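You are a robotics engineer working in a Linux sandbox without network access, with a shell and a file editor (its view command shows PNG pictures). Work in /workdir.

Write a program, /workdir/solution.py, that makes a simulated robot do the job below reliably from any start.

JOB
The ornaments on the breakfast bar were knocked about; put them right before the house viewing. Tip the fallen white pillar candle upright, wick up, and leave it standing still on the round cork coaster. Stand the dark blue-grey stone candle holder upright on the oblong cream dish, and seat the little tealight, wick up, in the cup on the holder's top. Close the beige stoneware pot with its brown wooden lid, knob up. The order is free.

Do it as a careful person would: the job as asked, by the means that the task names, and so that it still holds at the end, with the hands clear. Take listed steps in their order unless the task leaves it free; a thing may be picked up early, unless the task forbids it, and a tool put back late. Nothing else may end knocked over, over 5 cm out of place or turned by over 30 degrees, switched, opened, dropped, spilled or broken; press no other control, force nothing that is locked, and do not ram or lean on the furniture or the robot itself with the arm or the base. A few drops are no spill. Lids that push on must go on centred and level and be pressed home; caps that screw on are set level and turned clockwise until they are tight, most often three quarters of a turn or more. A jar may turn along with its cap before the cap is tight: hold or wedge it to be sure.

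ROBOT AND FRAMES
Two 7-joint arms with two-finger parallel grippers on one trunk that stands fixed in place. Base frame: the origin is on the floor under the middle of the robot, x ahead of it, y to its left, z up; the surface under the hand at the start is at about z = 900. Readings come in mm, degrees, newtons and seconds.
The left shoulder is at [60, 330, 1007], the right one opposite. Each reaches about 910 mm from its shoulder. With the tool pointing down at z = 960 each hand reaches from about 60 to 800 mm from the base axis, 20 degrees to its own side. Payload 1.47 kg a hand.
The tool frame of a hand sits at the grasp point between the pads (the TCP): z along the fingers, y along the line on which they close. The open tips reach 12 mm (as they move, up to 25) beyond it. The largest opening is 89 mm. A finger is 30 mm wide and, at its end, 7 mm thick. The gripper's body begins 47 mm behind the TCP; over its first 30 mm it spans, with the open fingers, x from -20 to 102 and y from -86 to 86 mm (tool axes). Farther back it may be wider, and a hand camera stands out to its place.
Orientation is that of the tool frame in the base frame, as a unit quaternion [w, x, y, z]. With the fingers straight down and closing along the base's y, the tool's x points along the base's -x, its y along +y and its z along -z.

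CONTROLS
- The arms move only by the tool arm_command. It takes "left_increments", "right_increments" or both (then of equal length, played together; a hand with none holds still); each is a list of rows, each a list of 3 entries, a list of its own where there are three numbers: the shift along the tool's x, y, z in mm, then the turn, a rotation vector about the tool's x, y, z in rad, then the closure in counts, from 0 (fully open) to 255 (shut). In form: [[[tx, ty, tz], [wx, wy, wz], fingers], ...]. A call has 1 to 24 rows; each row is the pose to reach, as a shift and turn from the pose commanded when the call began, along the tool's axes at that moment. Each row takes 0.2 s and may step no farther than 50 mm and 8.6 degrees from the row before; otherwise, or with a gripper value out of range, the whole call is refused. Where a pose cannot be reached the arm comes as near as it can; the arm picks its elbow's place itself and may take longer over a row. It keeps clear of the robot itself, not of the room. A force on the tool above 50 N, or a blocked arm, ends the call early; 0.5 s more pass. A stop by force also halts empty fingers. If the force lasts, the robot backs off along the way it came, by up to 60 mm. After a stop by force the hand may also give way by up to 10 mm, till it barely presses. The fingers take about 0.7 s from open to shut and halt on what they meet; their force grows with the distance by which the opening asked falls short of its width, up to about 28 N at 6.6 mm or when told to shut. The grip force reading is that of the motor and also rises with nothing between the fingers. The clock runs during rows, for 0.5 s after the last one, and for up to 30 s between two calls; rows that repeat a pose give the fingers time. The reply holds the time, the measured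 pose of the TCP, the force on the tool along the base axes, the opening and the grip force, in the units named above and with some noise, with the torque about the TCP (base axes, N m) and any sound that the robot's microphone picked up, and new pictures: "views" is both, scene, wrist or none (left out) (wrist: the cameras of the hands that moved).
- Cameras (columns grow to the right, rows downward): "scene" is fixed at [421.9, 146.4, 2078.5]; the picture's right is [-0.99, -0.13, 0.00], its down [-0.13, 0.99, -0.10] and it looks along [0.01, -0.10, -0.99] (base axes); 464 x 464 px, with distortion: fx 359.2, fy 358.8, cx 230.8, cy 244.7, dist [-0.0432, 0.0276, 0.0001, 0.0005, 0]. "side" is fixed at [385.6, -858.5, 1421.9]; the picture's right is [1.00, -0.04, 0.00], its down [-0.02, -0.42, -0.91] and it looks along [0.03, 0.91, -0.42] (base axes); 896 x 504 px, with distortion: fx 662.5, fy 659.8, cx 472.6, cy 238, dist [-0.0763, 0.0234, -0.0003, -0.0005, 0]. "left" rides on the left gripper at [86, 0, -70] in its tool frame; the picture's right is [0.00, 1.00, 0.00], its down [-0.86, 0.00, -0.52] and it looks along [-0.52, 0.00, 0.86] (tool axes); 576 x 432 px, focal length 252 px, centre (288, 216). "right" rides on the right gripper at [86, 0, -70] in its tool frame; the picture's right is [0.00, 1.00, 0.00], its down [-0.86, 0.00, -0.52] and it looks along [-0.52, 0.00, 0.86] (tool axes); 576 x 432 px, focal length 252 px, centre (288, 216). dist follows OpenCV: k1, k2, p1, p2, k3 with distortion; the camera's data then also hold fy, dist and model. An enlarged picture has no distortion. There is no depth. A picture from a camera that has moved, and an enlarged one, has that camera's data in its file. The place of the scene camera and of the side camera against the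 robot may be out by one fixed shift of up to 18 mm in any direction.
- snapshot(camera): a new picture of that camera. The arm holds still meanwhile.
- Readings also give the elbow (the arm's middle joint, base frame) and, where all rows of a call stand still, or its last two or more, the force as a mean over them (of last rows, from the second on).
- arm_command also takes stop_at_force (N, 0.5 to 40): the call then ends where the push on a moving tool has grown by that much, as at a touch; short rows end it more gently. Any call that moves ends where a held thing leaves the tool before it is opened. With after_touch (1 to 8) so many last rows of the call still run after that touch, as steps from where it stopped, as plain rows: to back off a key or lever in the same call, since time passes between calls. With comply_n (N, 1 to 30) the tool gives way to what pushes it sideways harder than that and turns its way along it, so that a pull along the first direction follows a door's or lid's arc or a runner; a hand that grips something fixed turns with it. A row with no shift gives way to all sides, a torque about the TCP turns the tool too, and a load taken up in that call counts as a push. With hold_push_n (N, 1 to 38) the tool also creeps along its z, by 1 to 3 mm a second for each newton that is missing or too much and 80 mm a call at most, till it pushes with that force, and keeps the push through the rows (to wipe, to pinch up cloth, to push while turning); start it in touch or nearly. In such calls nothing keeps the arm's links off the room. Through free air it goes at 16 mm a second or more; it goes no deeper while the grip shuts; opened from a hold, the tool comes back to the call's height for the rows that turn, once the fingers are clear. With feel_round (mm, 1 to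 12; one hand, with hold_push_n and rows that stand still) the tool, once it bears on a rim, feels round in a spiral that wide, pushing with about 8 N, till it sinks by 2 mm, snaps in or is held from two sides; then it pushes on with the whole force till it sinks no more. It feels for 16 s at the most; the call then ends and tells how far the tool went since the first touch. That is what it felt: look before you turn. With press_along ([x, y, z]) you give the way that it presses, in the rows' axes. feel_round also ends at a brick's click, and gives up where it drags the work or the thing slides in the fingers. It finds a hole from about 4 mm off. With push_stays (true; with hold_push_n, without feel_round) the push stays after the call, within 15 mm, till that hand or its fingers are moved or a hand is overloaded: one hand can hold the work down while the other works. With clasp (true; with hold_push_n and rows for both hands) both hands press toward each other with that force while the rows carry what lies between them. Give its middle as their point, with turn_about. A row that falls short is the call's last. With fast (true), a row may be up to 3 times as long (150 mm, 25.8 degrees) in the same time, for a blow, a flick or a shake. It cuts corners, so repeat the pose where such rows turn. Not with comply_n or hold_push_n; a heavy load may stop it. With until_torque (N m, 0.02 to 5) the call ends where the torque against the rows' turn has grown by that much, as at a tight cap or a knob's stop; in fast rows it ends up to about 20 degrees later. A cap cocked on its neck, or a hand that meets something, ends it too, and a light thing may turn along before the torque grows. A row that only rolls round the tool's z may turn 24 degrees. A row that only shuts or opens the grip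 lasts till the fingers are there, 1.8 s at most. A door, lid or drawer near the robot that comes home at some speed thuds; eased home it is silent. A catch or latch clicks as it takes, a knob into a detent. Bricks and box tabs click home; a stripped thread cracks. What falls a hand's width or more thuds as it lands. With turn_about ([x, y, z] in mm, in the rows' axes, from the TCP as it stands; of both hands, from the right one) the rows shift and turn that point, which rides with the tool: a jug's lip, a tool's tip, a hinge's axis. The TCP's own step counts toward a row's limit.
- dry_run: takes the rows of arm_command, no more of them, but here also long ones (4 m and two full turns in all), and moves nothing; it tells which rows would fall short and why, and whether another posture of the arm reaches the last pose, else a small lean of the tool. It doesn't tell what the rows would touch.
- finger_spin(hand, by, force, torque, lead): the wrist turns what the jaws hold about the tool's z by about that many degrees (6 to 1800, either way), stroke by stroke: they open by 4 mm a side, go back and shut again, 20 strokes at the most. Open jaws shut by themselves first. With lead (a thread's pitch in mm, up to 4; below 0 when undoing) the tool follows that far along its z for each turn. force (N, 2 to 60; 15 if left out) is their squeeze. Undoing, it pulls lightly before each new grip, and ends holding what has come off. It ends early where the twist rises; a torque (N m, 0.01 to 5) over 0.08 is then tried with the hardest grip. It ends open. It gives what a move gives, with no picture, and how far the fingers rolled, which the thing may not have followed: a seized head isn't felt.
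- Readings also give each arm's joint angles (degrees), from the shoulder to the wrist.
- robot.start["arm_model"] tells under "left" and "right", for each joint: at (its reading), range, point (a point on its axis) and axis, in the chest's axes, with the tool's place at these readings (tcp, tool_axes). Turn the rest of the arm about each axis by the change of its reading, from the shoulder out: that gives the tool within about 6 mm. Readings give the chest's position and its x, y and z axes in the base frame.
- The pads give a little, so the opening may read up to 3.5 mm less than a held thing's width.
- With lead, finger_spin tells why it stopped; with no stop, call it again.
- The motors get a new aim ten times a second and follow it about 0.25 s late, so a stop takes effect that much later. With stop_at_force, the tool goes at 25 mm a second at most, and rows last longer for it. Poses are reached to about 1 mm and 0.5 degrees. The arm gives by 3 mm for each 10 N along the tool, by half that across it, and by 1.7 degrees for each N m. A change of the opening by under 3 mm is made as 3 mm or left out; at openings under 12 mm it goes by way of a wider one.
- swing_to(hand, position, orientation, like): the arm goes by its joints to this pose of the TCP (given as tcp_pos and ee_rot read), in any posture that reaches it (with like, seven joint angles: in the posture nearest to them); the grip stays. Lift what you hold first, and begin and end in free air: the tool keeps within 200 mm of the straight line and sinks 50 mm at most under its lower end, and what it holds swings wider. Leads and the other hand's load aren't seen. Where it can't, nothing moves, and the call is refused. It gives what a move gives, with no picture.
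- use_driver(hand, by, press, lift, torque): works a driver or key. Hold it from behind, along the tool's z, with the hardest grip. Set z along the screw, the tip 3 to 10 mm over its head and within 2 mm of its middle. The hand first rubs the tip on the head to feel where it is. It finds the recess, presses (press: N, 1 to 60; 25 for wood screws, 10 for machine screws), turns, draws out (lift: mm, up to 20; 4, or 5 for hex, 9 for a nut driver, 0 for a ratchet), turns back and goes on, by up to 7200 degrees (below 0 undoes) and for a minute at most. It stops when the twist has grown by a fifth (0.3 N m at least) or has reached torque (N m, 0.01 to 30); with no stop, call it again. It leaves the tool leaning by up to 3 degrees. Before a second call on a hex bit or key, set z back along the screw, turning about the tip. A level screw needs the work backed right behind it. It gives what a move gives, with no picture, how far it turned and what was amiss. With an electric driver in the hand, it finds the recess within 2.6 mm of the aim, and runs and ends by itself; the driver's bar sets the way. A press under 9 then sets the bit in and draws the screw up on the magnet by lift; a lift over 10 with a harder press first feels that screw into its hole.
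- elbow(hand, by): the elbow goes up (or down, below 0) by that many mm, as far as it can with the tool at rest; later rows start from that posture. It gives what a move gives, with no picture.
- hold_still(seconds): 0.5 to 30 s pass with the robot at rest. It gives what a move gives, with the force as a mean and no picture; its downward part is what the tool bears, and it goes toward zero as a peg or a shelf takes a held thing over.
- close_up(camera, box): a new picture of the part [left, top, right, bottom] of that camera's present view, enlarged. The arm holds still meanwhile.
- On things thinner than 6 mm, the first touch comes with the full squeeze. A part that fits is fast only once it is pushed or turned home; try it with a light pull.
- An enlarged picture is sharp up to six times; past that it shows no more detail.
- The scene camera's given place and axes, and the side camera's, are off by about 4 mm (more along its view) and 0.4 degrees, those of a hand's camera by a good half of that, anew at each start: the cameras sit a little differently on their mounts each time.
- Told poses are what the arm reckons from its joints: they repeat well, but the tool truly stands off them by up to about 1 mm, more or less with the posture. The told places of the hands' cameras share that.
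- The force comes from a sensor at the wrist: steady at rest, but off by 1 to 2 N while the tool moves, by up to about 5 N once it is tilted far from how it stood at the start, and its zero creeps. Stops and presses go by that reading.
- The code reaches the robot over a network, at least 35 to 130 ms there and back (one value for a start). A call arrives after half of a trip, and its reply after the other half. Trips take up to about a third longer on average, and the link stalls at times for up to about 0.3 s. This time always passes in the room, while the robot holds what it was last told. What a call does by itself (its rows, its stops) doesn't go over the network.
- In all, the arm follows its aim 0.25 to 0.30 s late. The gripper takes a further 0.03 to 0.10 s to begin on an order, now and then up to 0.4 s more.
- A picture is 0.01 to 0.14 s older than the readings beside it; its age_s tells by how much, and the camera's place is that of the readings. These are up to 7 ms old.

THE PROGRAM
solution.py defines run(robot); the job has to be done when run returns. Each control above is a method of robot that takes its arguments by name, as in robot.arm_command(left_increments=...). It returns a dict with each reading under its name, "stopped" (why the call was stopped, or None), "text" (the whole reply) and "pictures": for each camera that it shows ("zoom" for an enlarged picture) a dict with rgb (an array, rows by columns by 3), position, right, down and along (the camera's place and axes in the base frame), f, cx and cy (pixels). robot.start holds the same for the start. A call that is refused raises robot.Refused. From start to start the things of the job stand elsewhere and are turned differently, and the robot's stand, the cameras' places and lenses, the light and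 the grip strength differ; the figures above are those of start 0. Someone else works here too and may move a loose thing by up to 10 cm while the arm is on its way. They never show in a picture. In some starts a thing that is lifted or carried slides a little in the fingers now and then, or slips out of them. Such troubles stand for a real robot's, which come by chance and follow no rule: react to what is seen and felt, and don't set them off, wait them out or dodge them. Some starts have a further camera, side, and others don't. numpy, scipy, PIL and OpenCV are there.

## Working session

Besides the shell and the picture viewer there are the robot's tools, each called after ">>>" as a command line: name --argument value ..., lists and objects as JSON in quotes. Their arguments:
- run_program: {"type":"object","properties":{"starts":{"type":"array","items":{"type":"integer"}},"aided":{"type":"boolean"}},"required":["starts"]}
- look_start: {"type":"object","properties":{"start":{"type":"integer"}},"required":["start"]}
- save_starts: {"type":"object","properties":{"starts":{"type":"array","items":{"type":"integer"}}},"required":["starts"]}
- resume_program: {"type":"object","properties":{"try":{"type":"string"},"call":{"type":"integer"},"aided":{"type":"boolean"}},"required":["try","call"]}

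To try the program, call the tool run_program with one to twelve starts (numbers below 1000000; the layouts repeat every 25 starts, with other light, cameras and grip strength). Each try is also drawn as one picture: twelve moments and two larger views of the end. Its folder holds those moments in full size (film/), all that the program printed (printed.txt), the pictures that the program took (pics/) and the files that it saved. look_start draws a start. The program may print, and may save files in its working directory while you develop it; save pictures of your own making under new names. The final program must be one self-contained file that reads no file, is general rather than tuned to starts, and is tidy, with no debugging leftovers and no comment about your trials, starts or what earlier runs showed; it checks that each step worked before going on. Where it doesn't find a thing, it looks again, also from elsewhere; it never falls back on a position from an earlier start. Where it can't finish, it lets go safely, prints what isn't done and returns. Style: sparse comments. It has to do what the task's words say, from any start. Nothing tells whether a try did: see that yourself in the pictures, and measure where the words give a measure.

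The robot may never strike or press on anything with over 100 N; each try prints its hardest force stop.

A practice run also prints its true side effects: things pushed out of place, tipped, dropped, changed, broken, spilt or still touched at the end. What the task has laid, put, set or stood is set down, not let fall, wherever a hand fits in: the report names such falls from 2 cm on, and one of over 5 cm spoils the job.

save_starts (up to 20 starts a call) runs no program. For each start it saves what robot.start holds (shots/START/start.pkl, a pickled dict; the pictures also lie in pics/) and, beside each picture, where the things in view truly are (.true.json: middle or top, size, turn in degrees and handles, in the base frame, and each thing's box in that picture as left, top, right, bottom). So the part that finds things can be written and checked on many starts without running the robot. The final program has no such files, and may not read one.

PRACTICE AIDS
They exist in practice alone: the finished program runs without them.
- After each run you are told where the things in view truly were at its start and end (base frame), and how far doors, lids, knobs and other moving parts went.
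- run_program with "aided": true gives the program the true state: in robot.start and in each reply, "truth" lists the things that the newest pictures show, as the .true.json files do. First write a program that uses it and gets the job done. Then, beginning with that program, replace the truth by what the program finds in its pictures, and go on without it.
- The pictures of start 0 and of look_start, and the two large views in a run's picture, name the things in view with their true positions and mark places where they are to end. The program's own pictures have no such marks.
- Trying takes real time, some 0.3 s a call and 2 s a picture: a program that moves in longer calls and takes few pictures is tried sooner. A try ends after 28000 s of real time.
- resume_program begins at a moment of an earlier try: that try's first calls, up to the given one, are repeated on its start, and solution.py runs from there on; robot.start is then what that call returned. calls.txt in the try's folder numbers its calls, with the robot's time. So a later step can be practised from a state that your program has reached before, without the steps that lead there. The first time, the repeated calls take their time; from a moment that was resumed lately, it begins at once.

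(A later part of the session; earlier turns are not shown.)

```bash
cd /workdir && cat src/c_see.py; cat dev/spy.py; cat tools/brief.sh
```

```text
CAMERA_PLACE = np.array([86.0, 0.0, -70.7])
CAMERA_AXES = rot([0, -np.arcsin(0.517), 0]) @ np.array([[0, -1.0, 0], [1, 0, 0], [0, 0, 1]])
# The outline of an open finger as its camera sees it, in tool axes.
FINGER_OUTLINE = np.array([(15.4, 51.6, -4), (15.4, 51.6, 11.1), (15.4, 46.1, 11.1), (14.4, 44.4, 11.5),
                           (-14.4, 44.4, 11.5), (-14.4, 44.4, -16)])
# Least and greatest tones of each thing, against those of the bar.
TONES = {
    "candle": [(0.1, -0.15, -0.29), (0.8, -0.04, -0.13)],
    "coaster": [(-0.2, -0.02, 0.0), (0.45, 0.11, 0.13)],
    "holder": [(-0.6, -0.15, -0.35), (-0.1, -0.06, -0.23)],
    "dish": [(0.25, -0.14, -0.22), (0.75, -0.06, -0.08)],
    "tealight": [(0.1, -0.16, -0.29), (0.8, -0.04, -0.12)],
    "lid": [(-0.5, 0.06, -0.12), (0.2, 0.24, 0.11)],
    "pot": [(-0.55, -0.03, -0.05), (0.25, 0.12, 0.14)],
}
# The ratings from which on a thing counts as seen: anywhere, and where it is expected.
SEEN, SEEN_AGAIN = 0.3, 0.21
# How far up the pads a held thing pivots, the slack of its fit, and the slides, swings and rolls to start from.
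GRIP_PLAY = {
    "candle": (11, [4, 0.5, 4, 0.012, 0.15, 0.012], range(0, 50, 7), range(-72, 73, 12), (0,)),
    "holder": (11, [4, 0.5, 4, 0.04, 0.15, 0.012], range(0, 25, 6), range(-28, 29, 7), (0, -10, 10)),
    "lid": (5, [0.5, 0.5, 2, 0.06, 0.06, 0.012], (0,), (0, -8, 8), (0, -8, 8)),
    "tealight": (5, [0.5, 0.5, 3, 0.012, 0.02, 0.012], (0, 4), (0,), (0,)),
}
WORK_AREA = np.array([(220.0, -560.0), (860.0, 640.0)])


def sample(image, pixels):
    """The image at pixels given as complex numbers, column + i row."""
    where = np.zeros((pixels.size // 256 + 1, 256), np.complex64)
    where.ravel()[:pixels.size] = pixels.ravel()
    found = cv2.remap(image, where[..., None].view(np.float32), None, cv2.INTER_LINEAR)
    return found.reshape(where.size, -1)[:pixels.size].reshape(pixels.shape + image.shape[2:])


def blur(image, sigma):
    return cv2.GaussianBlur(image, (0, 0), sigma)


def tones(rgb):
    """Brightness, red over green and green over blue, all as logarithms."""
    mix = np.array([[1 / 3, 1 / 3, 1 / 3], [1, -1, 0], [0, 1, -1]], np.float32)
    return cv2.transform(np.log(rgb.astype(np.float32) + 20), mix)


def crisp_edges(tone):
    """Crisp edges as vectors up to 1 long, at twice the angle of their normal."""
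    smooth = np.dstack([blur(tone[..., 0], 0.8), 2 * blur(tone[..., 1:], 1.3)])
    slope = cv2.Scharr(smooth, -1, 1, 0) + 1j * cv2.Scharr(smooth, -1, 0, 1)
    doubled = ((slope / 32) ** 2).sum(-1)
    strength, normal = np.sqrt(np.abs(doubled)), np.exp(0.5j * np.angle(doubled))
    rows, columns = np.indices(strength.shape)
    beside = sum(sample(strength, columns + 1j * rows + step * normal) for step in (-2, 2)) / 2
    ridge = np.maximum(strength - beside, 0)
    ridge /= cv2.dilate(ridge, np.ones((5, 5))) + 0.003 + 5 * np.mean(ridge[ridge < 0.02])
    ridge[[0, 1, 2, -3, -2, -1]] = ridge[:, [0, 1, 2, -3, -2, -1]] = 0
    return np.dstack([(ridge * normal ** 2).real, (ridge * normal ** 2).imag]).astype(np.float32)


def hand_hulls(opening):
    """Convex hulls of what a hand's camera sees of that hand."""
    h, tip = opening / 2, fingertip(opening)
    finger = [(h - 1, tip + 1), (h + 9, tip + 1), (h + 13, tip - 16), (h + 13, tip - 55), (h - 2, tip - 55)]
    links = [(h, tip - 39), (h + 17, tip - 39), (h + 48, tip - 80), (h - 10, tip - 60)]
    hulls = [[(x, side * y, z) for x in (-17, 17) for y, z in hull] for hull in (finger, links) for side in (-1, 1)]
    return [np.array(hull) for hull in hulls + [list(product((-20, 19), (-45, 45), (-46, -62)))]]


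class View:
    """A hand camera's picture, taken at tool pose (p, R)."""

    def __init__(self, picture, p, R, opening, mount=CAMERA_PLACE, bar_tone=None):
        self.eye, self.axes = p + R @ mount, R @ CAMERA_AXES
        self.f, self.centre = picture["f"], picture["cx"] - 0.5 + 1j * (picture["cy"] - 0.5)
        self.tone = tones(picture["rgb"])
        self.edges = crisp_edges(self.tone)
        self.bar_tone, self.cache = bar_tone, {}
        self.free = np.ones(self.tone.shape[:2], np.float32)
        for hull in hand_hulls(opening):
            self.paint(self.free, p + hull @ R.T, 0)

    def project(self, points):
        x, y, z = np.moveaxis((points - self.eye) @ self.axes, -1, 0)
        return self.centre + self.f * (x + 1j * y) / np.maximum(z, 5)

    def paint(self, image, corners, value):
        pixels = self.project(corners)
        outline = cv2.convexHull(np.c_[pixels.real, pixels.imag].round().astype(np.int32))
        cv2.fillConvexPoly(image, outline, float(value))
        cv2.polylines(image, [outline], True, float(value), 4)

    def distance_to(self, thing, part):
        return norm(thing.placed(part.corners.mean(0)) - self.eye)

    def depths(self, things):
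        """For each pixel, how far off the nearest part is that covers it."""
        depth = self.free * 9999
        parts = [(self.distance_to(thing, part), thing.placed(part.corners)) for thing in things for part in thing.parts]
        for distance, corners in sorted(parts, key=lambda pair: -pair[0]):
            if ((corners - self.eye) @ self.axes[:, 2]).min() > 5:
                self.paint(depth, corners, distance)
        return depth * self.free

    def outline(self, thing, others=None):
        """The thing's edge points, their normals in the picture, their lengths and which are in sight."""
        depth = None if others is None else self.depths([thing, *others])
        rows = []
        for part in thing.parts:
            weight = part.showing((self.eye - thing.foot) @ thing.R)
            points, spans = thing.placed(part.points[weight > 0]), part.spans[weight > 0] @ thing.R.T
            pixels = self.project(points)
            run = self.project(points + spans) - pixels + 1e-9
            seen = np.ones(len(points)) if depth is None else sample(depth, pixels) > self.distance_to(thing, part) - 1
            length = weight[weight > 0] * np.abs(run) * norm(points - self.eye) / self.f
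            rows.append((points, 1j * run / np.abs(run), length, seen))
        return [np.concatenate(column) for column in zip(*rows)]

    def response(self, pixels, normals, spread=0):
        """How well edges run through the pixels, give or take spread pixels."""
        spread = round(2 * spread) / 2
        if spread not in self.cache:
            self.cache[spread] = blur(self.edges, spread) * np.hypot(1, 1.2 * spread) if spread else self.edges
        found = sample(self.cache[spread], pixels)
        return found[..., 0] * (normals ** 2).real + found[..., 1] * (normals ** 2).imag

    def likeness(self, name, points):
        """How well the colour seen at the points suits the named thing."""
        if name not in self.cache:
            tone = blur(self.tone, 1.5) - self.bar_tone
            excess = (tone - np.clip(tone, *TONES[name])) / (0.15, 0.045, 0.06)
            self.cache[name] = (np.exp(-(excess ** 2).sum(-1)) * self.free).astype(np.float32)
        return sample(self.cache[name], self.project(points))

    def shows(self, points):
        return sample(self.free, self.project(points))

    def share_in_sight(self, thing, others):
        _, _, length, seen = self.outline(thing, others)
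        return seen @ length / length.sum()

    def bar_tones(self):
        points = grid(*WORK_AREA, 8).reshape(-1, 3) + UP * TABLE
        return sample(self.tone, self.project(points[self.shows(points) > 0.99]))


def fit(thing, views, slack, reach, others=(), axes=np.eye(3), pivot=None):
    """Draws the thing's outline onto edges up to reach mm away; slack is its freedom to shift and turn."""
    state = np.zeros(6)
    pivot = thing.middle if pivot is None else pivot
    shifts, turns = np.split(np.kron(np.eye(2), axes) * slack, 2)
    posed = thing
    for shrink in np.r_[np.geomspace(1, 0.12, 7), 0, 0]:
        A, b = np.eye(6), -state
        for view in views:
            points, normals, length, seen = view.outline(posed, others)
            scale = view.f / norm(posed.middle - view.eye)
            width = max(shrink * reach * scale / 1.5, 1.1)
            steps = np.linspace(-2.5, 2.5, 2 * int(3 * width) + 1) * width
            pixels = view.project(points)
            pull = np.maximum(view.response(pixels[:, None] + steps * normals[:, None], normals[:, None]), 0) ** 2
            pull *= np.exp(-0.5 * (steps / width) ** 2)
            total = pull.sum(1)
            weight = seen * length * total / (total + 0.3) / (width ** 2 * 6)
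            nudges = shifts.T[:, None] + np.cross(turns.T[:, None], points - pivot - shifts @ state)
            J = ((view.project(points + 1e-3 * nudges) - pixels) * normals.conj()).real * 1e3
            A = A + J * weight @ J.T
            b = b + J @ (weight * (pull @ steps) / (total + 1e-9))
        state = state + np.linalg.solve(A, b)
        posed = thing.moved(shifts @ state, rot(turns @ state), pivot)
    return posed


def rating(thing, views, others=(), shaded=False):
    """From 0 to 1, how well the pictures bear out the thing's outline and, unless it is shaded, its colour."""
    matched = coloured = sighted = 0
    for view in views:
        points, normals, length, seen = view.outline(thing, others)
        share = seen * length / length.sum()
        near = view.project(points)[:, None] + np.linspace(-0.8, 0.8, 3) * normals[:, None]
        matched += share @ view.response(near, normals[:, None]).max(1)
        coloured += share @ view.likeness(thing.name, points + 0.25 * (thing.middle - points))
        sighted += share.sum()
    return matched / (sighted + 0.1) * (1 if shaded else min(1, 1.6 * coloured / (sighted + 1e-9)))


def rests(name):
    """The ways in which the named thing may stand or lie over the origin."""
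    def posed(height, *angles):
        thing = Thing(name, np.zeros(3), Rotation.from_euler("ZYZ", (*angles, 0, 0)[:3], degrees=True).as_matrix())
        return thing.moved(UP * (TABLE + height) - (0 if thing.upright else thing.middle))

    yaws = {"dish": range(0, 180, 9), "holder": range(0, 180, 15)}.get(name, [0])
    poses = [posed(0, yaw) for yaw in yaws]
    if name == "candle":
        poses += [posed(34, yaw, 90) for yaw in range(0, 180, 12)] + [posed(47, yaw, 78) for yaw in range(0, 360, 12)]
    if name == "holder":
        poses += [posed(34, yaw, 90, -face) for yaw, face in product(range(0, 360, 15), (22, 82, 142))]
    return poses


def perches(goal):
    """The ways in which a thing may sit askew at about the height of its goal, over the origin."""
    level = goal.moved(UP * (9 if goal.name == "tealight" else 5) - goal.foot * FLAT)
    sizes = (0.2, 0.5, 0.75) if goal.name == "tealight" else (0.2,)
    leans = [0.06 * heading(0.0)] + [size * heading(k * np.pi / 4) for size, k in product(sizes, range(8))]
    spins = np.radians(range(0, 180, 30) if goal.name == "holder" else [0])
    return [level.moved(0, rot(lean) @ rot(spin * UP)) for lean, spin in product(leans, spins)]


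def scan(pose, views, depths, places, step):
    """A rough rating of the pose shifted to each of the places."""
    matched, coloured, sighted = np.zeros((3, len(places)))
    tiles = np.round(places / 140) @ [1, 100, 0]
    for tile, (view, depth) in product(np.unique(tiles), zip(views, depths)):
        inside = tiles == tile
        thing = pose.moved(places[inside].mean(0))
        points, normals, length, _ = (column[::2] for column in view.outline(thing))
        shifts, share = (places[inside] - places[inside].mean(0))[:, None], length / length.sum()
        pixels = view.project(points + shifts)
        seen = sample(depth, pixels) > norm(thing.middle + shifts - view.eye)
        spread = min(0.45 * step * view.f / norm(thing.middle - view.eye), 5)
        matched[inside] += (seen * np.minimum(view.response(pixels, normals, spread), 0.8)) @ share
        coloured[inside] += (seen * view.likeness(pose.name, points + 0.25 * (thing.middle - points) + shifts)) @ share
        sighted[inside] += seen @ share
    return matched / (sighted + 0.3) * np.minimum(1, 1.6 * coloured / (sighted + 1e-9))


def settle(thing, views, others, reach=8):
    """Fits a thing that rests where it is thought to be."""
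    if thing.lean > 3:
        return fit(thing, views, [10, 10, 5, 0.1, 0.1, 0.15], reach, others)
    if thing.name not in ("dish", "holder"):
        return fit(thing, views, [10, 10, 0.3, 0, 0, 0], reach, others)
    return fit(thing, views, [10, 10, 0.3, 0, 0, 0.15], reach, others)


def confirmed(things, views):
    """Those of the things that the views show where they were."""
    kept = {}
    for name, thing in things.items():
        others = [other for other in things.values() if other is not thing]
        posed = settle(thing, views, others)
        if rating(posed, views, others) > SEEN_AGAIN and norm(posed.middle - thing.middle) < 8:
            kept[name] = thing
    return {**covered(things, kept), **kept}


def covered(known, seen):
    """Those of the known things that one of the seen things lies on, and so may hide."""
    pairs = [(seen[name], known[goal.onto]) for name, goal in GOALS.items() if name in seen and goal.onto in known]
    return {under.name: under for over, under in pairs if over.distance(under.at(under.height)) < 15}


def supported(thing, others):
    """The thing set on any tray that lies under it, or None where another thing already is."""
    for other in others:
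        names = {thing.name, other.name}
        gap = other.distance(thing.middle * FLAT + UP * (TABLE + 3))
        if not (names & TRAYS and names & GOALS.keys()):
            if other.distance(thing.middle) < 0.4 * thing.radius:
                return None
        elif other.name in TRAYS and thing.upright and gap < 0:
            thing = thing.moved(UP * (TABLE + 6 - thing.foot[2]))
    return thing


def likely(poses, area, views, others):
    """The poses at the places in the area where they seem to suit the views, the best first."""
    name = poses[0].name
    step = 4 if name == "tealight" else 6
    places = grid(*area, step).reshape(-1, 3)
    hits, suited, depths = [], {}, [view.depths(others) for view in views]
    for pose in poses:
        level = round(pose.middle[2])
        if level not in suited:
            probes = places[:, None] + UP * level + 0.4 * pose.radius * heading(np.arange(6) * np.pi / 3)
            colour = sum(view.likeness(name, probes) for view in views).sum(1)
            shown = sum(view.shows(probes) for view in views).sum(1)
            suited[level] = places[colour > (0.1 if name == "pot" else 0.35) * shown + 0.5]
        marks = scan(pose, views, depths, suited[level], step)
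        hits += [(marks[i], pose.moved(suited[level][i])) for i in np.argsort(-marks)[:60]]
    return [hit for _, hit in sorted(hits, key=lambda pair: -pair[0])]


def distinct(things, count):
    kept = []
    for thing in filter(None, things):
        if all(norm(thing.middle - other.middle) + 60 * norm(thing.R - other.R).max() > 14 for other in kept):
            kept.append(thing)
        if len(kept) == count:
            break
    return kept


def search(name, views, others, goal=None):
    """Ratings and poses for the named thing on the bar, at its goal or askew near that, the best first."""
    tries = distinct((supported(hit, others) for hit in likely(rests(name), WORK_AREA, views, others)), 7)
    finds = [(rating(thing, views, others), thing) for thing in (settle(hit, views, others) for hit in tries)]
    if goal:
        posed = settle(goal, views, others)
        finds.append((rating(posed, views, others), posed))
        for hit in distinct(likely(perches(goal), goal.foot[:2] + [[-100], [100]], views, others), 5):
            posed = settle(hit, views, others)
            finds.append((rating(posed, views, others) - 0.04, posed))
    return sorted(finds, key=lambda pair: -pair[0])


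def wick_mark(thing, view):
    """How far a dark speck stands out at the middle of the thing's top."""
    face = grid((-16, -16), (16.1, 16.1), 0.4) + UP * (thing.height - 2)
    shade = sample(view.tone[..., 0], view.project(thing.placed(face)))
    speck = cv2.morphologyEx(blur(shade, 1.2), cv2.MORPH_BLACKHAT, np.ones((13, 13)))
    return speck[20:-20, 20:-20].max() / (np.percentile(speck, 90) + 0.015)


def camera_mount(pictures):
    """Where a camera truly sits on its tool, told by the open fingers in its pictures."""
    corners = np.stack([FINGER_OUTLINE, FINGER_OUTLINE * (1, -1, 1)])
    spans = np.repeat(np.diff(corners, axis=1), 10, 1)
    points = np.repeat(corners[:, :-1], 10, 1) + scaled(np.tile(np.linspace(0.1, 0.9, 10), 5), spans)
    points, spans = points.reshape(-1, 3), spans.reshape(-1, 3)
    views = [View(picture, np.zeros(3), np.eye(3), WIDE_OPEN) for picture in pictures]
    run = views[0].project(points + spans) - views[0].project(points)
    normals, share = 1j * run / np.abs(run), np.sqrt(np.abs(run)) / np.sqrt(np.abs(run)).sum()
    best = np.zeros(3)
    for step, count, spread in ((1.2, 10, 1.5), (0.4, 5, 1), (0.12, 5, 0)):
        shifts = best + step * np.array(list(product(range(-count, count + 1), repeat=3)))
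        pixels = views[0].project(points - shifts[:, None])
        marks = np.mean([view.response(pixels, normals, spread) @ share for view in views], 0)
        best = shifts[marks.argmax()]
    return CAMERA_PLACE + best


def clutter(views, things):
    """A function for the distance to all else on the bar: what no picture sees past to the bare top."""
    step = 10.0
    heights = np.arange(45, 480, step)
    cells = grid(*(WORK_AREA + [(90, -100), (100, 200)]), step)[:, :, None] + scaled(TABLE + heights, UP)
    bare, foreign = np.zeros((2, *cells.shape[:-1]), int)
    for view in views:
        plain = (blur(view.tone, 1.5) - view.bar_tone > (-0.75, -0.11, -0.10)).all(-1).astype(np.uint8)
        plain = cv2.dilate(cv2.erode(plain, np.ones((9, 9))), np.ones((5, 5)))
        unexplained = cv2.erode((view.depths(things) > 9000).astype(np.uint8), np.ones((5, 5)))
        pixels = view.project(cells)
        bare += sample(unexplained & plain, pixels)
        foreign += sample(unexplained & (1 - plain), pixels)
    solid = (bare == 0) & (heights < 390)
    for thing in things:
        solid &= thing.distance(cells) > 14
    layer = ndimage.binary_opening((solid & (foreign > 1))[..., :4].sum(2) > 1, np.ones((3, 3)))
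    beside = ndimage.distance_transform_edt(~layer) * step
    for level, height in enumerate(heights):
        spread = ndimage.binary_dilation(layer) & (beside < 12 + 0.1 * height) & (foreign[..., level] > 0)
        layer = solid[..., level] = ndimage.binary_opening(solid[..., level] & (layer | spread), np.ones((2, 2)))
    field = step * np.where(solid, -ndimage.distance_transform_edt(solid), ndimage.distance_transform_edt(~solid) - 0.5)

    def distance(points):
        index = (points - cells[0, 0, 0]) / step
        beyond = step * norm(index - np.clip(index, 0, np.array(field.shape) - 1))
        return ndimage.map_coordinates(field, np.moveaxis(index, -1, 0), order=1, mode="nearest") + beyond

    return distance if solid.any() else World().clutter


def in_grip(thing, view, p, R, opening):
    """The best rating and pose of a held thing, which may have slid down, swung or rolled between the pads."""
    depth, slack, slides, swings, rolls = GRIP_PLAY[thing.name]
    pads, across = p + R[:, 2] * (fingertip(opening) - depth), R[:, 1]
    axes = np.column_stack([unit(np.cross(across, UP)), across, UP])
    squeeze = R @ np.diag([1, min(1, opening / 68) if thing.name == "candle" else 1, 1]) @ R.T
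    thing = replace(thing, R=squeeze @ thing.R)
    starts = [thing.moved(-UP * slide, rot(axes @ np.radians([roll, swing, 0])), pads)
              for slide, swing, roll in product(slides, swings, rolls)]
    fits = [fit(start, [view], slack, 5, (), axes, pads) for start in starts]
    marks = [rating(posed, [view], shaded=True) - 0.15 * norm(turning(posed.axis, thing.axis)) for posed in fits]
    best = fits[np.argmax(marks)]
    return max(marks), replace(best, R=Rotation.from_matrix(np.linalg.solve(squeeze, best.R)).as_matrix())


# ---- development logging only: reads the truth for the log, never feeds it to the job
import pickle, time, functools, traceback
np.set_printoptions(precision=1, suppress=True, linewidth=200)
_log = open('log.txt', 'w'); _print = print
def print(*a): _log.write(' '.join(map(str, a)) + '\n'); _log.flush()
NAMES = {'pillar candle':'candle','coaster':'coaster','stone candle holder':'holder','butter dish':'dish','tealight':'tealight','wooden lid':'lid','stoneware pot':'pot'}
MID = dict(candle=59.5, coaster=3, holder=62, dish=8, tealight=8, lid=16, pot=37)
TRUE, DATA, STACK, JOB = {}, [], [], []
def err(th):
    t = TRUE.get(th.name)
    return f"{th.name} {th.at(MID[th.name])} lean {th.lean:.1f}" + (f" ERR {th.at(MID[th.name]) - t['centre']} true tilt {t['tilt']}" if t else '')
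_call = Link.call
def call(self, control, **a):
    r = _call(self, control, **a)
    for t in r.get('truth') or []:
        if t['name'] in NAMES: TRUE[NAMES[t['name']]] = t
    if control in ('snapshot', 'close_up'):
        h = [h for h in JOB[0].hands if h.side == a['camera']][0]
        P = dict(r['pictures'][h.side if control == 'snapshot' else 'zoom']); P['png'] = cv2.imencode('.png', P.pop('rgb'))[1]
        with open('data2.pkl', 'ab') as f:
            pickle.dump(dict(n=len(DATA), tag='/'.join(STACK), zoom=control == 'close_up', side=h.side, p=h.p, R=h.R, q=h.q, width=h.width, pic=P, truth=dict(TRUE), mount=h.mount, bar=h.bar_tone,
                load=h.load and (h.load.name, h.load.foot, h.load.R), things={k: (t.foot, t.R) for k, t in JOB[0].world.things.items()}), f)
        DATA.append(0)
    elif r.get('stopped') or a.get('feel_round'):
        side = 'left' if 'left_increments' in a or a.get('hand') == 'left' else 'right'
        print('      stop:', (r['stopped'] or '').split(';')[0].split(': ')[-1][:40], r[side + '_tcp_pos'], 'F', r[side + '_force'], 'w', r[side + '_grip_width'], r['text'][:400].replace('\n', ' ') if a.get('feel_round') else '')
    return r
Link.call = call
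def spy(owner, name, show):
    f = getattr(owner, name) if owner else globals()[name]
    @functools.wraps(f)
    def g(*a, **k):
        STACK.append(name); t0 = time.process_time()
        try: r = f(*a, **k)
        finally: STACK.pop()
        s = show(r, *a)
        if s: print('  ' * len(STACK) + f"{name}#{len(DATA) - 1} t={JOB[0].link.readings['t']:.0f} c={time.process_time() - t0:.0f}", s)
        return r
    setattr(owner, name, g) if owner else globals().__setitem__(name, g)
_rating = rating; LAST = [0]
def rating(*a, **k):
    LAST[0] = r = _rating(*a, **k)
    if STACK and STACK[-1] == 'confirmed': CONF.append(f'{a[0].name[:4]} {r:.2f}/{norm(a[0].middle - JOB[0].world.things.get(a[0].name, a[0]).middle):.0f}')
    if STACK and STACK[-1] == 'inspect': print(f'      rating {r:.2f}', err(a[0]))
    return r
CONF = []
def _conf(r, *a):
    s = ' '.join(CONF); CONF.clear(); LAST[0] = 0; return s
spy(None, 'confirmed', _conf)
spy(None, 'search', lambda r, n, *a: ' '.join(f'{m:.2f}' + ('' if norm(t.middle - r[0][1].middle) < 15 else '*') for m, t in r) + ' ' + (err(r[0][1]) if r else n))
spy(None, 'wick_mark', lambda r, t, v: f'{r:.1f} axis {t.axis} facing {unit(v.eye - t.at(t.height)) @ t.axis:.2f}')
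spy(Job, 'wick_vote', lambda r, j, h, t: f"{t.name} {h.side} vote {r}")
def _plan(r, j):
    t = j.world.things[r.goal.name]
    return f"{t.name}>{r.onto} {r.hand.side} cost {r.cost:.1f} " + ('' if r.grasp is None else 'yaw %.0f tilt %.0f' % (np.degrees(bearing(grasps(t)[1][r.grasp][:, 0])), np.degrees(np.arcsin(grasps(t)[1][r.grasp][2, 0]))))
spy(Job, 'plan', lambda r, j, *a: _plan(r, j))
spy(Job, 'next_plan', lambda r, j: r and '== ' + _plan(r, j))
spy(Job, 'put_aside', lambda r, j, h: f'at {h.p}')
spy(Job, 'lower', lambda r, j, h, g, o, *a: f'{r} foot {h.held.foot - g.foot} lean {h.held.lean:.1f}' + (f" tip {h.lowest_tip - j.world.things[o].top:.1f}" if o == 'holder' else ''))
spy(Job, 'inspect', lambda r, *a: '')
spy(Job, 'take', lambda r, j, p: f'width {p.hand.width} ' + err(p.hand.held))
spy(None, 'in_grip', lambda r, t, *a: f'{r[0]:.2f} moved {norm(r[1].middle - t.middle):.1f} ' + err(r[1]))
spy(Job, 'check_target', lambda r, j, h, v, o: f"{rating(settle(j.world.things[o], [v], [h.held]), [v], [h.held]):.2f} sight {v.share_in_sight(j.world.things[o], [h.held]):.2f} " + err(j.world.things[o]))
spy(Job, 'route', lambda r, *a: f'cost {r[0]:.1f} turn {np.degrees(r[1].turn):.0f} margin {r[1].margin} bow {norm(r[1].bow):.0f}')
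spy(Job, 'check_placed', lambda r, j, h, t: f'{LAST[0]:.2f} in place {j.world.in_place(t.name)} ' + err(j.world.things[t.name]))
spy(Job, 'survey', lambda r, j, *a: 'undone ' + ' '.join(j.undone()))
_init = Job.__init__
def init(self, robot):
    JOB.append(self); _init(self, robot)
Job.__init__ = init
_run = run
def run(robot):
    try: _run(robot)
    except Exception:
        print(traceback.format_exc()); _print(traceback.format_exc()[-600:])
    _print(open('log.txt').read().strip().split('\n')[-1], 'setbacks', open('log.txt').read().count('Setback'))
#!/bin/bash
# brief.sh RUN [pattern]
for d in /workdir/runs/$1_start*; do echo "--- $(basename $d)"; grep -E "${2:-next_plan|Setback|lower#|check_placed|put_aside|Not done|Trace|Error}" $d/log.txt | sed -e 's/ c=[0-9]*//' -e 's/^ *//' | cut -c1-150; done
```

```bash
cd /workdir && ls runs | tail -30; grep -nE "next_plan|take#|in_grip|route#|Setback|stop:|check_target" runs/024_start65/log.txt | cut -c1-190 | head -40; echo; grep -nE "next_plan|take#|in_grip|route#|Setback|stop:|check_target" runs/018_start55/log.txt | cut -c1-190 | head -30
```

```text
018_start57
019_start0
019_start1
019_start2
019_start3
019_start4
019_start5
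020_start0
020_start1
020_start3
020_start5
021_start0
022_start0
022_start3
022_start6
022_start7
023_start0
023_start7
024_start58
024_start59
024_start60
024_start61
024_start62
024_start63
024_start64
024_start65
024_start66
024_start67
024_start68
024_start69
16:next_plan#15 t=59 c=3 == candle>coaster left cost 0.6 yaw -92 tilt 31
19:take#17 t=115 c=0 width 64.4 candle [605.5  55.3 932.7] lean 89.9 ERR [-0.5  0.3 -1.3] true tilt 90
20:in_grip#18 t=117 c=1 0.64 moved 0.4 candle [ 606.5   56.  1008.5] lean 91.4 ERR [-0.5  1.  -0.5] true tilt 90
21:check_target#18 t=117 c=0 0.00 sight 0.00 coaster [611.  359.6 903.2] lean 0.0 ERR [ 1.  -0.4  0.2] true tilt 0
22:route#18 t=117 c=0 cost 0.5 turn 0 margin 55.0 bow 37
23:in_grip#19 t=121 c=1 0.28 moved 49.0 candle [580.8 304.1 982.8] lean 28.7 ERR [-0.2 -4.9  4.8] true tilt 28
24:check_target#19 t=121 c=0 0.08 sight 0.46 coaster [611.  359.6 903.2] lean 0.0 ERR [-12.  -29.4   0.2] true tilt 0
25:route#19 t=121 c=0 cost 0.3 turn 0 margin 22.0 bow 0
26:in_grip#20 t=124 c=1 0.61 moved 6.0 candle [611.2 361.2 989.6] lean 0.1 ERR [-0.8 -0.8  0.6] true tilt 0
27:  in_grip#21 t=124 c=1 0.60 moved 0.1 candle [611.2 361.2 989.5] lean 0.1 ERR [-0.8 -0.8  0.5] true tilt 0
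28:  route#21 t=124 c=0 cost 0.6 turn 0 margin 22.0 bow 0
29:  in_grip#22 t=124 c=105 0.61 moved 0.0 candle [611.2 361.2 989.5] lean 0.1 ERR [-0.8 -0.8  0.5] true tilt 0
30:  route#22 t=124 c=0 cost 0.6 turn 0 margin 22.0 bow 0
31:  in_grip#23 t=128 c=1 0.62 moved 0.1 candle [617.4 228.7 995.1] lean 0.1 ERR [-0.6 -0.3  0.1] true tilt 0
32:  route#23 t=128 c=0 cost 0.6 turn 0 margin 22.0 bow 0
33:  in_grip#24 t=137 c=1 0.56 moved 0.0 candle [620.5 150.5 981.7] lean 0.2 ERR [ 0.5 -0.5 -0.3] true tilt 0
34:  route#24 t=137 c=0 cost 0.6 turn 0 margin 22.0 bow 0
35:  in_grip#25 t=141 c=1 0.56 moved 0.0 candle [620.  150.  970.7] lean 0.3 ERR [-0.  -1.  -0.3] true tilt 0
36:      stop: the force on the tool changed by as much [619.8, 152.5, 1032.9] F [0.3, 0.1, -2.1] w 64.4 
37:    in_grip#26 t=146 c=1 0.58 moved 0.1 candle [619.5 150.4 959.5] lean 0.5 ERR [-0.5 -0.6 -0.5] true tilt 0
40:Setback: the coaster is not where it was seen
53:next_plan#37 t=213 c=3 == candle>coaster left cost 0.3 yaw 120 tilt -20
56:take#39 t=263 c=0 width 64.7 candle [620.7 150.3 959.5] lean 0.2 ERR [-0.3 -0.7  0.5] true tilt 0
57:in_grip#40 t=265 c=1 0.62 moved 0.4 candle [620.9 149.4 980.9] lean 0.7 ERR [-0.1 -0.6 -0.1] true tilt 0
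58:check_target#40 t=265 c=0 0.00 sight 0.00 coaster [624.5 388.9 903.1] lean 0.0 ERR [ 1.5 -0.1  0.1] true tilt 0
59:route#40 t=265 c=0 cost 0.3 turn 0 margin 22.0 bow 0
60:in_grip#41 t=270 c=1 0.60 moved 0.6 candle [623.3 299.9 994.5] lean 0.7 ERR [ 0.3 -0.1  0.5] true tilt 1
61:check_target#41 t=270 c=0 0.46 sight 0.38 coaster [623.3 388.6 903. ] lean 0.0 ERR [ 0.3 -0.4  0. ] true tilt 0
62:route#41 t=270 c=0 cost 0.3 turn 0 margin 22.0 bow 0
63:in_grip#42 t=274 c=1 0.58 moved 0.1 candle [622.6 388.9 994.4] lean 0.2 ERR [-0.4 -0.1  0.4] true tilt 0
64:check_target#42 t=274 c=0 0.52 sight 0.65 coaster [624.1 388.3 903.1] lean 0.0 ERR [ 1.1 -0.7  0.1] true tilt 0
65:route#42 t=274 c=0 cost 0.3 turn 0 margin 22.0 bow 0
66:in_grip#43 t=281 c=1 0.61 moved 0.0 candle [624.4 388.1 976.8] lean 0.2 ERR [ 0.4 -0.9  0.8] true tilt 0
67:check_target#43 t=281 c=0 0.45 sight 0.65 coaster [624.1 387.6 903.2] lean 0.0 ERR [ 1.1 -1.4  0.2] true tilt 0
68:      stop: the force on the tool changed by as much [623.2, 390.2, 1007.1] F [0.4, 0.1, -1.0] w 64.7 
69:  in_grip#44 t=288 c=1 0.58 moved 0.8 candle [624.5 387.5 966.1] lean 0.2 ERR [ 0.5 -0.5  0.1] true tilt 0
79:next_plan#50 t=301 c=2 == lid>pot left cost 1.4 yaw -45 tilt 9
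82:Setback: the lid is not where it was seen
89:next_plan#60 t=392 c=2 == lid>pot left cost 3.6 yaw -45 tilt 17
92:take#62 t=422 c=0 width 18.8 lid [ 639.7 -164.9  916.4] lean 0.0 ERR [ 0.7 -0.9  0.4] true tilt 0

16:next_plan#15 t=63 c=2 == candle>coaster left cost 0.6 yaw -92 tilt 32
19:take#17 t=115 c=0 width 64.4 candle [555.9  55.  933.2] lean 89.7 ERR [-0.1  0.  -0.8] true tilt 90
20:in_grip#18 t=116 c=0 0.62 moved 0.6 candle [ 556.3   55.1 1008.9] lean 91.9 ERR [-0.7  0.1 -1.1] true tilt 90
21:check_target#18 t=116 c=0 0.00 sight 0.01 coaster [676.8 176.8 903.9] lean 0.0 ERR [-0.2 -0.2  0.9] true tilt 0
22:route#18 t=116 c=0 cost 0.5 turn -22 margin 55.0 bow 0
23:in_grip#19 t=121 c=0 0.36 moved 18.9 candle [681.4 187.1 998.9] lean 11.3 ERR [-3.6 -7.9 27.9] true tilt 12
24:check_target#19 t=121 c=0 0.27 sight 0.21 coaster [676.8 176.8 903.9] lean 0.0 ERR [-1.2  0.8  0.9] true tilt 0
25:route#19 t=121 c=0 cost 0.5 turn 0 margin 22.0 bow 0
26:  in_grip#20 t=123 c=0 0.40 moved 16.7 candle [681.7 187.2 982. ] lean 12.0 ERR [-3.3 -5.8 11. ] true tilt 13
27:  route#20 t=123 c=0 cost 0.6 turn 0 margin 22.0 bow 0
28:  in_grip#21 t=123 c=0 0.52 moved 12.2 candle [683.5 190.8 970.5] lean 15.0 ERR [-1.5 -1.2 -0.5] true tilt 13
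29:  route#21 t=123 c=0 cost 0.6 turn 0 margin 22.0 bow 0
30:      stop: the held thing left the tool [539.7, 67.2, 1050.2] F [-0.4, 0.1, -0.3] w 53.6 
32:Setback: the left arm fell short
44:next_plan#32 t=186 c=2 == candle>coaster left cost 0.3 yaw -150 tilt -20
47:take#34 t=224 c=0 width 64.8 candle [552.7 103.6 959.7] lean 0.1 ERR [ 0.7 -0.4  0.7] true tilt 0
48:in_grip#35 t=225 c=0 0.64 moved 1.0 candle [551.5 102.9 980.7] lean 0.8 ERR [-0.5 -1.1  0.7] true tilt 0
49:check_target#35 t=225 c=0 0.00 sight 0.00 coaster [658.2 156.  904.1] lean 0.0 ERR [0.2 0.  1.1] true tilt 0
50:route#35 t=225 c=0 cost 0.3 turn 0 margin 22.0 bow 0
51:in_grip#36 t=228 c=0 0.62 moved 0.1 candle [658.9 157.1 984.5] lean 0.4 ERR [-0.1 -0.9  0.5] true tilt 1
52:check_target#36 t=228 c=0 0.57 sight 0.66 coaster [659.  155.6 904.1] lean 0.0 ERR [ 1.  -0.4  1.1] true tilt 0
53:route#36 t=228 c=0 cost 0.3 turn 0 margin 22.0 bow 0
54:in_grip#37 t=231 c=0 0.62 moved 0.0 candle [659.4 156.2 978. ] lean 0.2 ERR [-0.6 -0.8  0. ] true tilt 1
55:check_target#37 t=231 c=0 0.56 sight 0.66 coaster [658.8 155.7 904. ] lean 0.0 ERR [ 0.8 -0.3  1. ] true tilt 0
56:      stop: the force on the tool changed by as much [657.9, 154.7, 1007.1] F [0.3, -0.4, -2.7] w 64.8 
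57:  in_grip#38 t=235 c=0 0.60 moved 0.2 candle [659.  155.5 966.2] lean 0.3 ERR [ 0.  -0.5  0.2] true tilt 1
69:next_plan#46 t=277 c=1 == lid>pot left cost 0.8 yaw 15 tilt 0
72:Setback: the lid is not where it was seen
79:next_plan#56 t=356 c=1 == lid>pot left cost 0.7 yaw 15 tilt 0
82:take#58 t=381 c=0 width 18.7 lid [473.8 -69.4 916.3] lean 0.1 ERR [-0.2 -0.4  0.3] true tilt 0
```

```bash
cd /workdir && for r in runs/0{1,2}*_start*; do [ -f $r/log.txt ] && grep -hE "in_grip" $r/log.txt | awk -v r=$r '{for(i=1;i<=NF;i++) if($i=="moved" && $(i+1)>8) print r, $0}' | sed -e 's/ c=[0-9]*//' -e 's/  */ /g' | cut -c1-170; done | head -70
```

```text
runs/014_start3 in_grip#49 t=294 0.42 moved 15.0 holder [515.4 92.5 996.8] lean 20.9 ERR [16.4 4.5 1.8] true tilt 1
runs/015_start25 in_grip#85 t=501 0.49 moved 23.9 candle [556.3 58.2 955.8] lean 58.3 ERR [ 0.3 2.2 -3.2] true tilt 61
runs/015_start25 in_grip#86 t=505 0.23 moved 29.5 candle [ 459.4 239.4 1023.8] lean 44.0 ERR [ 1.4 -24.6 14.8] true tilt 55
runs/015_start25 in_grip#87 t=508 0.36 moved 8.6 candle [ 457.8 219.1 1008.6] lean 18.5 ERR [ 1.8 0.1 21.6] true tilt 10
runs/015_start25 in_grip#88 t=510 0.39 moved 11.3 candle [ 457. 208.2 1003.8] lean 8.0 ERR [ 1. 2.2 10.8] true tilt 9
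runs/015_start25 in_grip#89 t=512 0.63 moved 10.5 candle [457.5 211. 974.4] lean 1.8 ERR [0.5 1. 0.4] true tilt 1
runs/015_start27 in_grip#16 t=105 0.35 moved 22.1 candle [606.5 10.3 987.9] lean 61.6 ERR [ -0.5 5.3 -20.1] true tilt 90
runs/015_start35 in_grip#16 t=102 0.44 moved 26.0 candle [555.5 14.7 986.1] lean 55.8 ERR [ -0.5 8.7 -20.9] true tilt 87
runs/015_start36 in_grip#58 t=386 0.13 moved 26.0 holder [ 621.7 -321.9 985.6] lean 36.7 ERR [-82.3 2.1 23.6] true tilt 0
runs/015_start38 in_grip#16 t=104 0.38 moved 22.5 candle [605.2 11.7 988.2] lean 59.5 ERR [ 0.2 6.7 -21.8] true tilt 90
runs/015_start41 in_grip#49 t=281 0.23 moved 15.9 holder [ 659.7 -321.6 985.8] lean 21.4 ERR [-8.3 -0.6 23.8] true tilt 0
runs/016_start30 in_grip#46 t=259 0.32 moved 11.0 holder [ 435.4 -222.6 986.6] lean 9.6 ERR [ 3.4 -3.6 -0.4] true tilt 6
runs/016_start40 in_grip#16 t=106 0.12 moved 38.5 candle [606.7 63.4 972.7] lean 49.3 ERR [-0.3 1.4 3.7] true tilt 43
runs/016_start40 in_grip#17 t=109 0.15 moved 17.3 candle [553.2 276.7 998. ] lean 19.9 ERR [ -8.8 -29.3 -3. ] true tilt 20
runs/016_start40 in_grip#18 t=112 0.11 moved 14.0 candle [614.8 370.7 984.5] lean 11.0 ERR [ -9.2 -27.3 -15.5] true tilt 47
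runs/016_start40 in_grip#19 t=114 0.13 moved 15.9 candle [618.5 369.6 971. ] lean 8.3 ERR [-19.5 -21.4 -18. ] true tilt 47
runs/016_start40 in_grip#20 t=116 0.12 moved 16.2 candle [618.8 370.5 964.5] lean 7.2 ERR [-19.2 -20.5 -17.5] true tilt 47
runs/016_start40 in_grip#21 t=121 0.07 moved 15.8 candle [616.2 368.3 946.5] lean 8.2 ERR [-19.8 -22.7 -18.5] true tilt 47
runs/018_start55 in_grip#19 t=121 0.36 moved 18.9 candle [681.4 187.1 998.9] lean 11.3 ERR [-3.6 -7.9 27.9] true tilt 12
runs/018_start55 in_grip#20 t=123 0.40 moved 16.7 candle [681.7 187.2 982. ] lean 12.0 ERR [-3.3 -5.8 11. ] true tilt 13
runs/018_start55 in_grip#21 t=123 0.52 moved 12.2 candle [683.5 190.8 970.5] lean 15.0 ERR [-1.5 -1.2 -0.5] true tilt 13
runs/020_start0 in_grip#18 t=111 0.49 moved 42.2 candle [556.6 64.8 969.6] lean 29.7 ERR [ 0.6 -0.2 1.6] true tilt 30
runs/020_start0 in_grip#54 t=314 0.30 moved 23.3 holder [ 343.6 -115.5 975.7] lean 11.8 ERR [ 3.6 -11.5 -1.3] true tilt 19
runs/022_start3 in_grip#55 t=326 0.27 moved 11.2 holder [ 509.8 93.7 1041.4] lean 17.4 ERR [-1.2 3.7 -0.6] true tilt 19
runs/022_start6 in_grip#95 t=620 0.17 moved 15.7 holder [ 537.1 -87.4 1022.6] lean 95.5 ERR [-42.9 -5.4 29.6] true tilt 4
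runs/022_start6 in_grip#96 t=624 0.46 moved 37.3 holder [407.7 -14.6 988.2] lean 13.4 ERR [ 0.7 0.4 -0.8] true tilt 13
runs/023_start0 in_grip#18 t=113 0.54 moved 45.8 candle [557.1 67.2 966.3] lean 46.4 ERR [0.1 0.2 1.3] true tilt 48
runs/023_start0 in_grip#70 t=471 0.52 moved 25.5 holder [561.8 -5.6 960.7] lean 56.6 ERR [-0.2 0.4 -1.3] true tilt 57
runs/023_start0 in_grip#71 t=475 0.50 moved 25.2 holder [ 408. -107.4 988.7] lean 10.8 ERR [ 0. -0.4 -1.3] true tilt 11
runs/023_start7 in_grip#89 t=576 0.39 moved 24.8 holder [ 453.2 -365.9 971.3] lean 55.1 ERR [-0.8 0.1 -1.7] true tilt 56
runs/023_start7 in_grip#90 t=580 0.50 moved 24.6 holder [ 422.1 -312.6 1021.2] lean 31.7 ERR [ 0.1 0.4 -0.8] true tilt 31
runs/024_start65 in_grip#19 t=121 0.28 moved 49.0 candle [580.8 304.1 982.8] lean 28.7 ERR [-0.2 -4.9 4.8] true tilt 28
```

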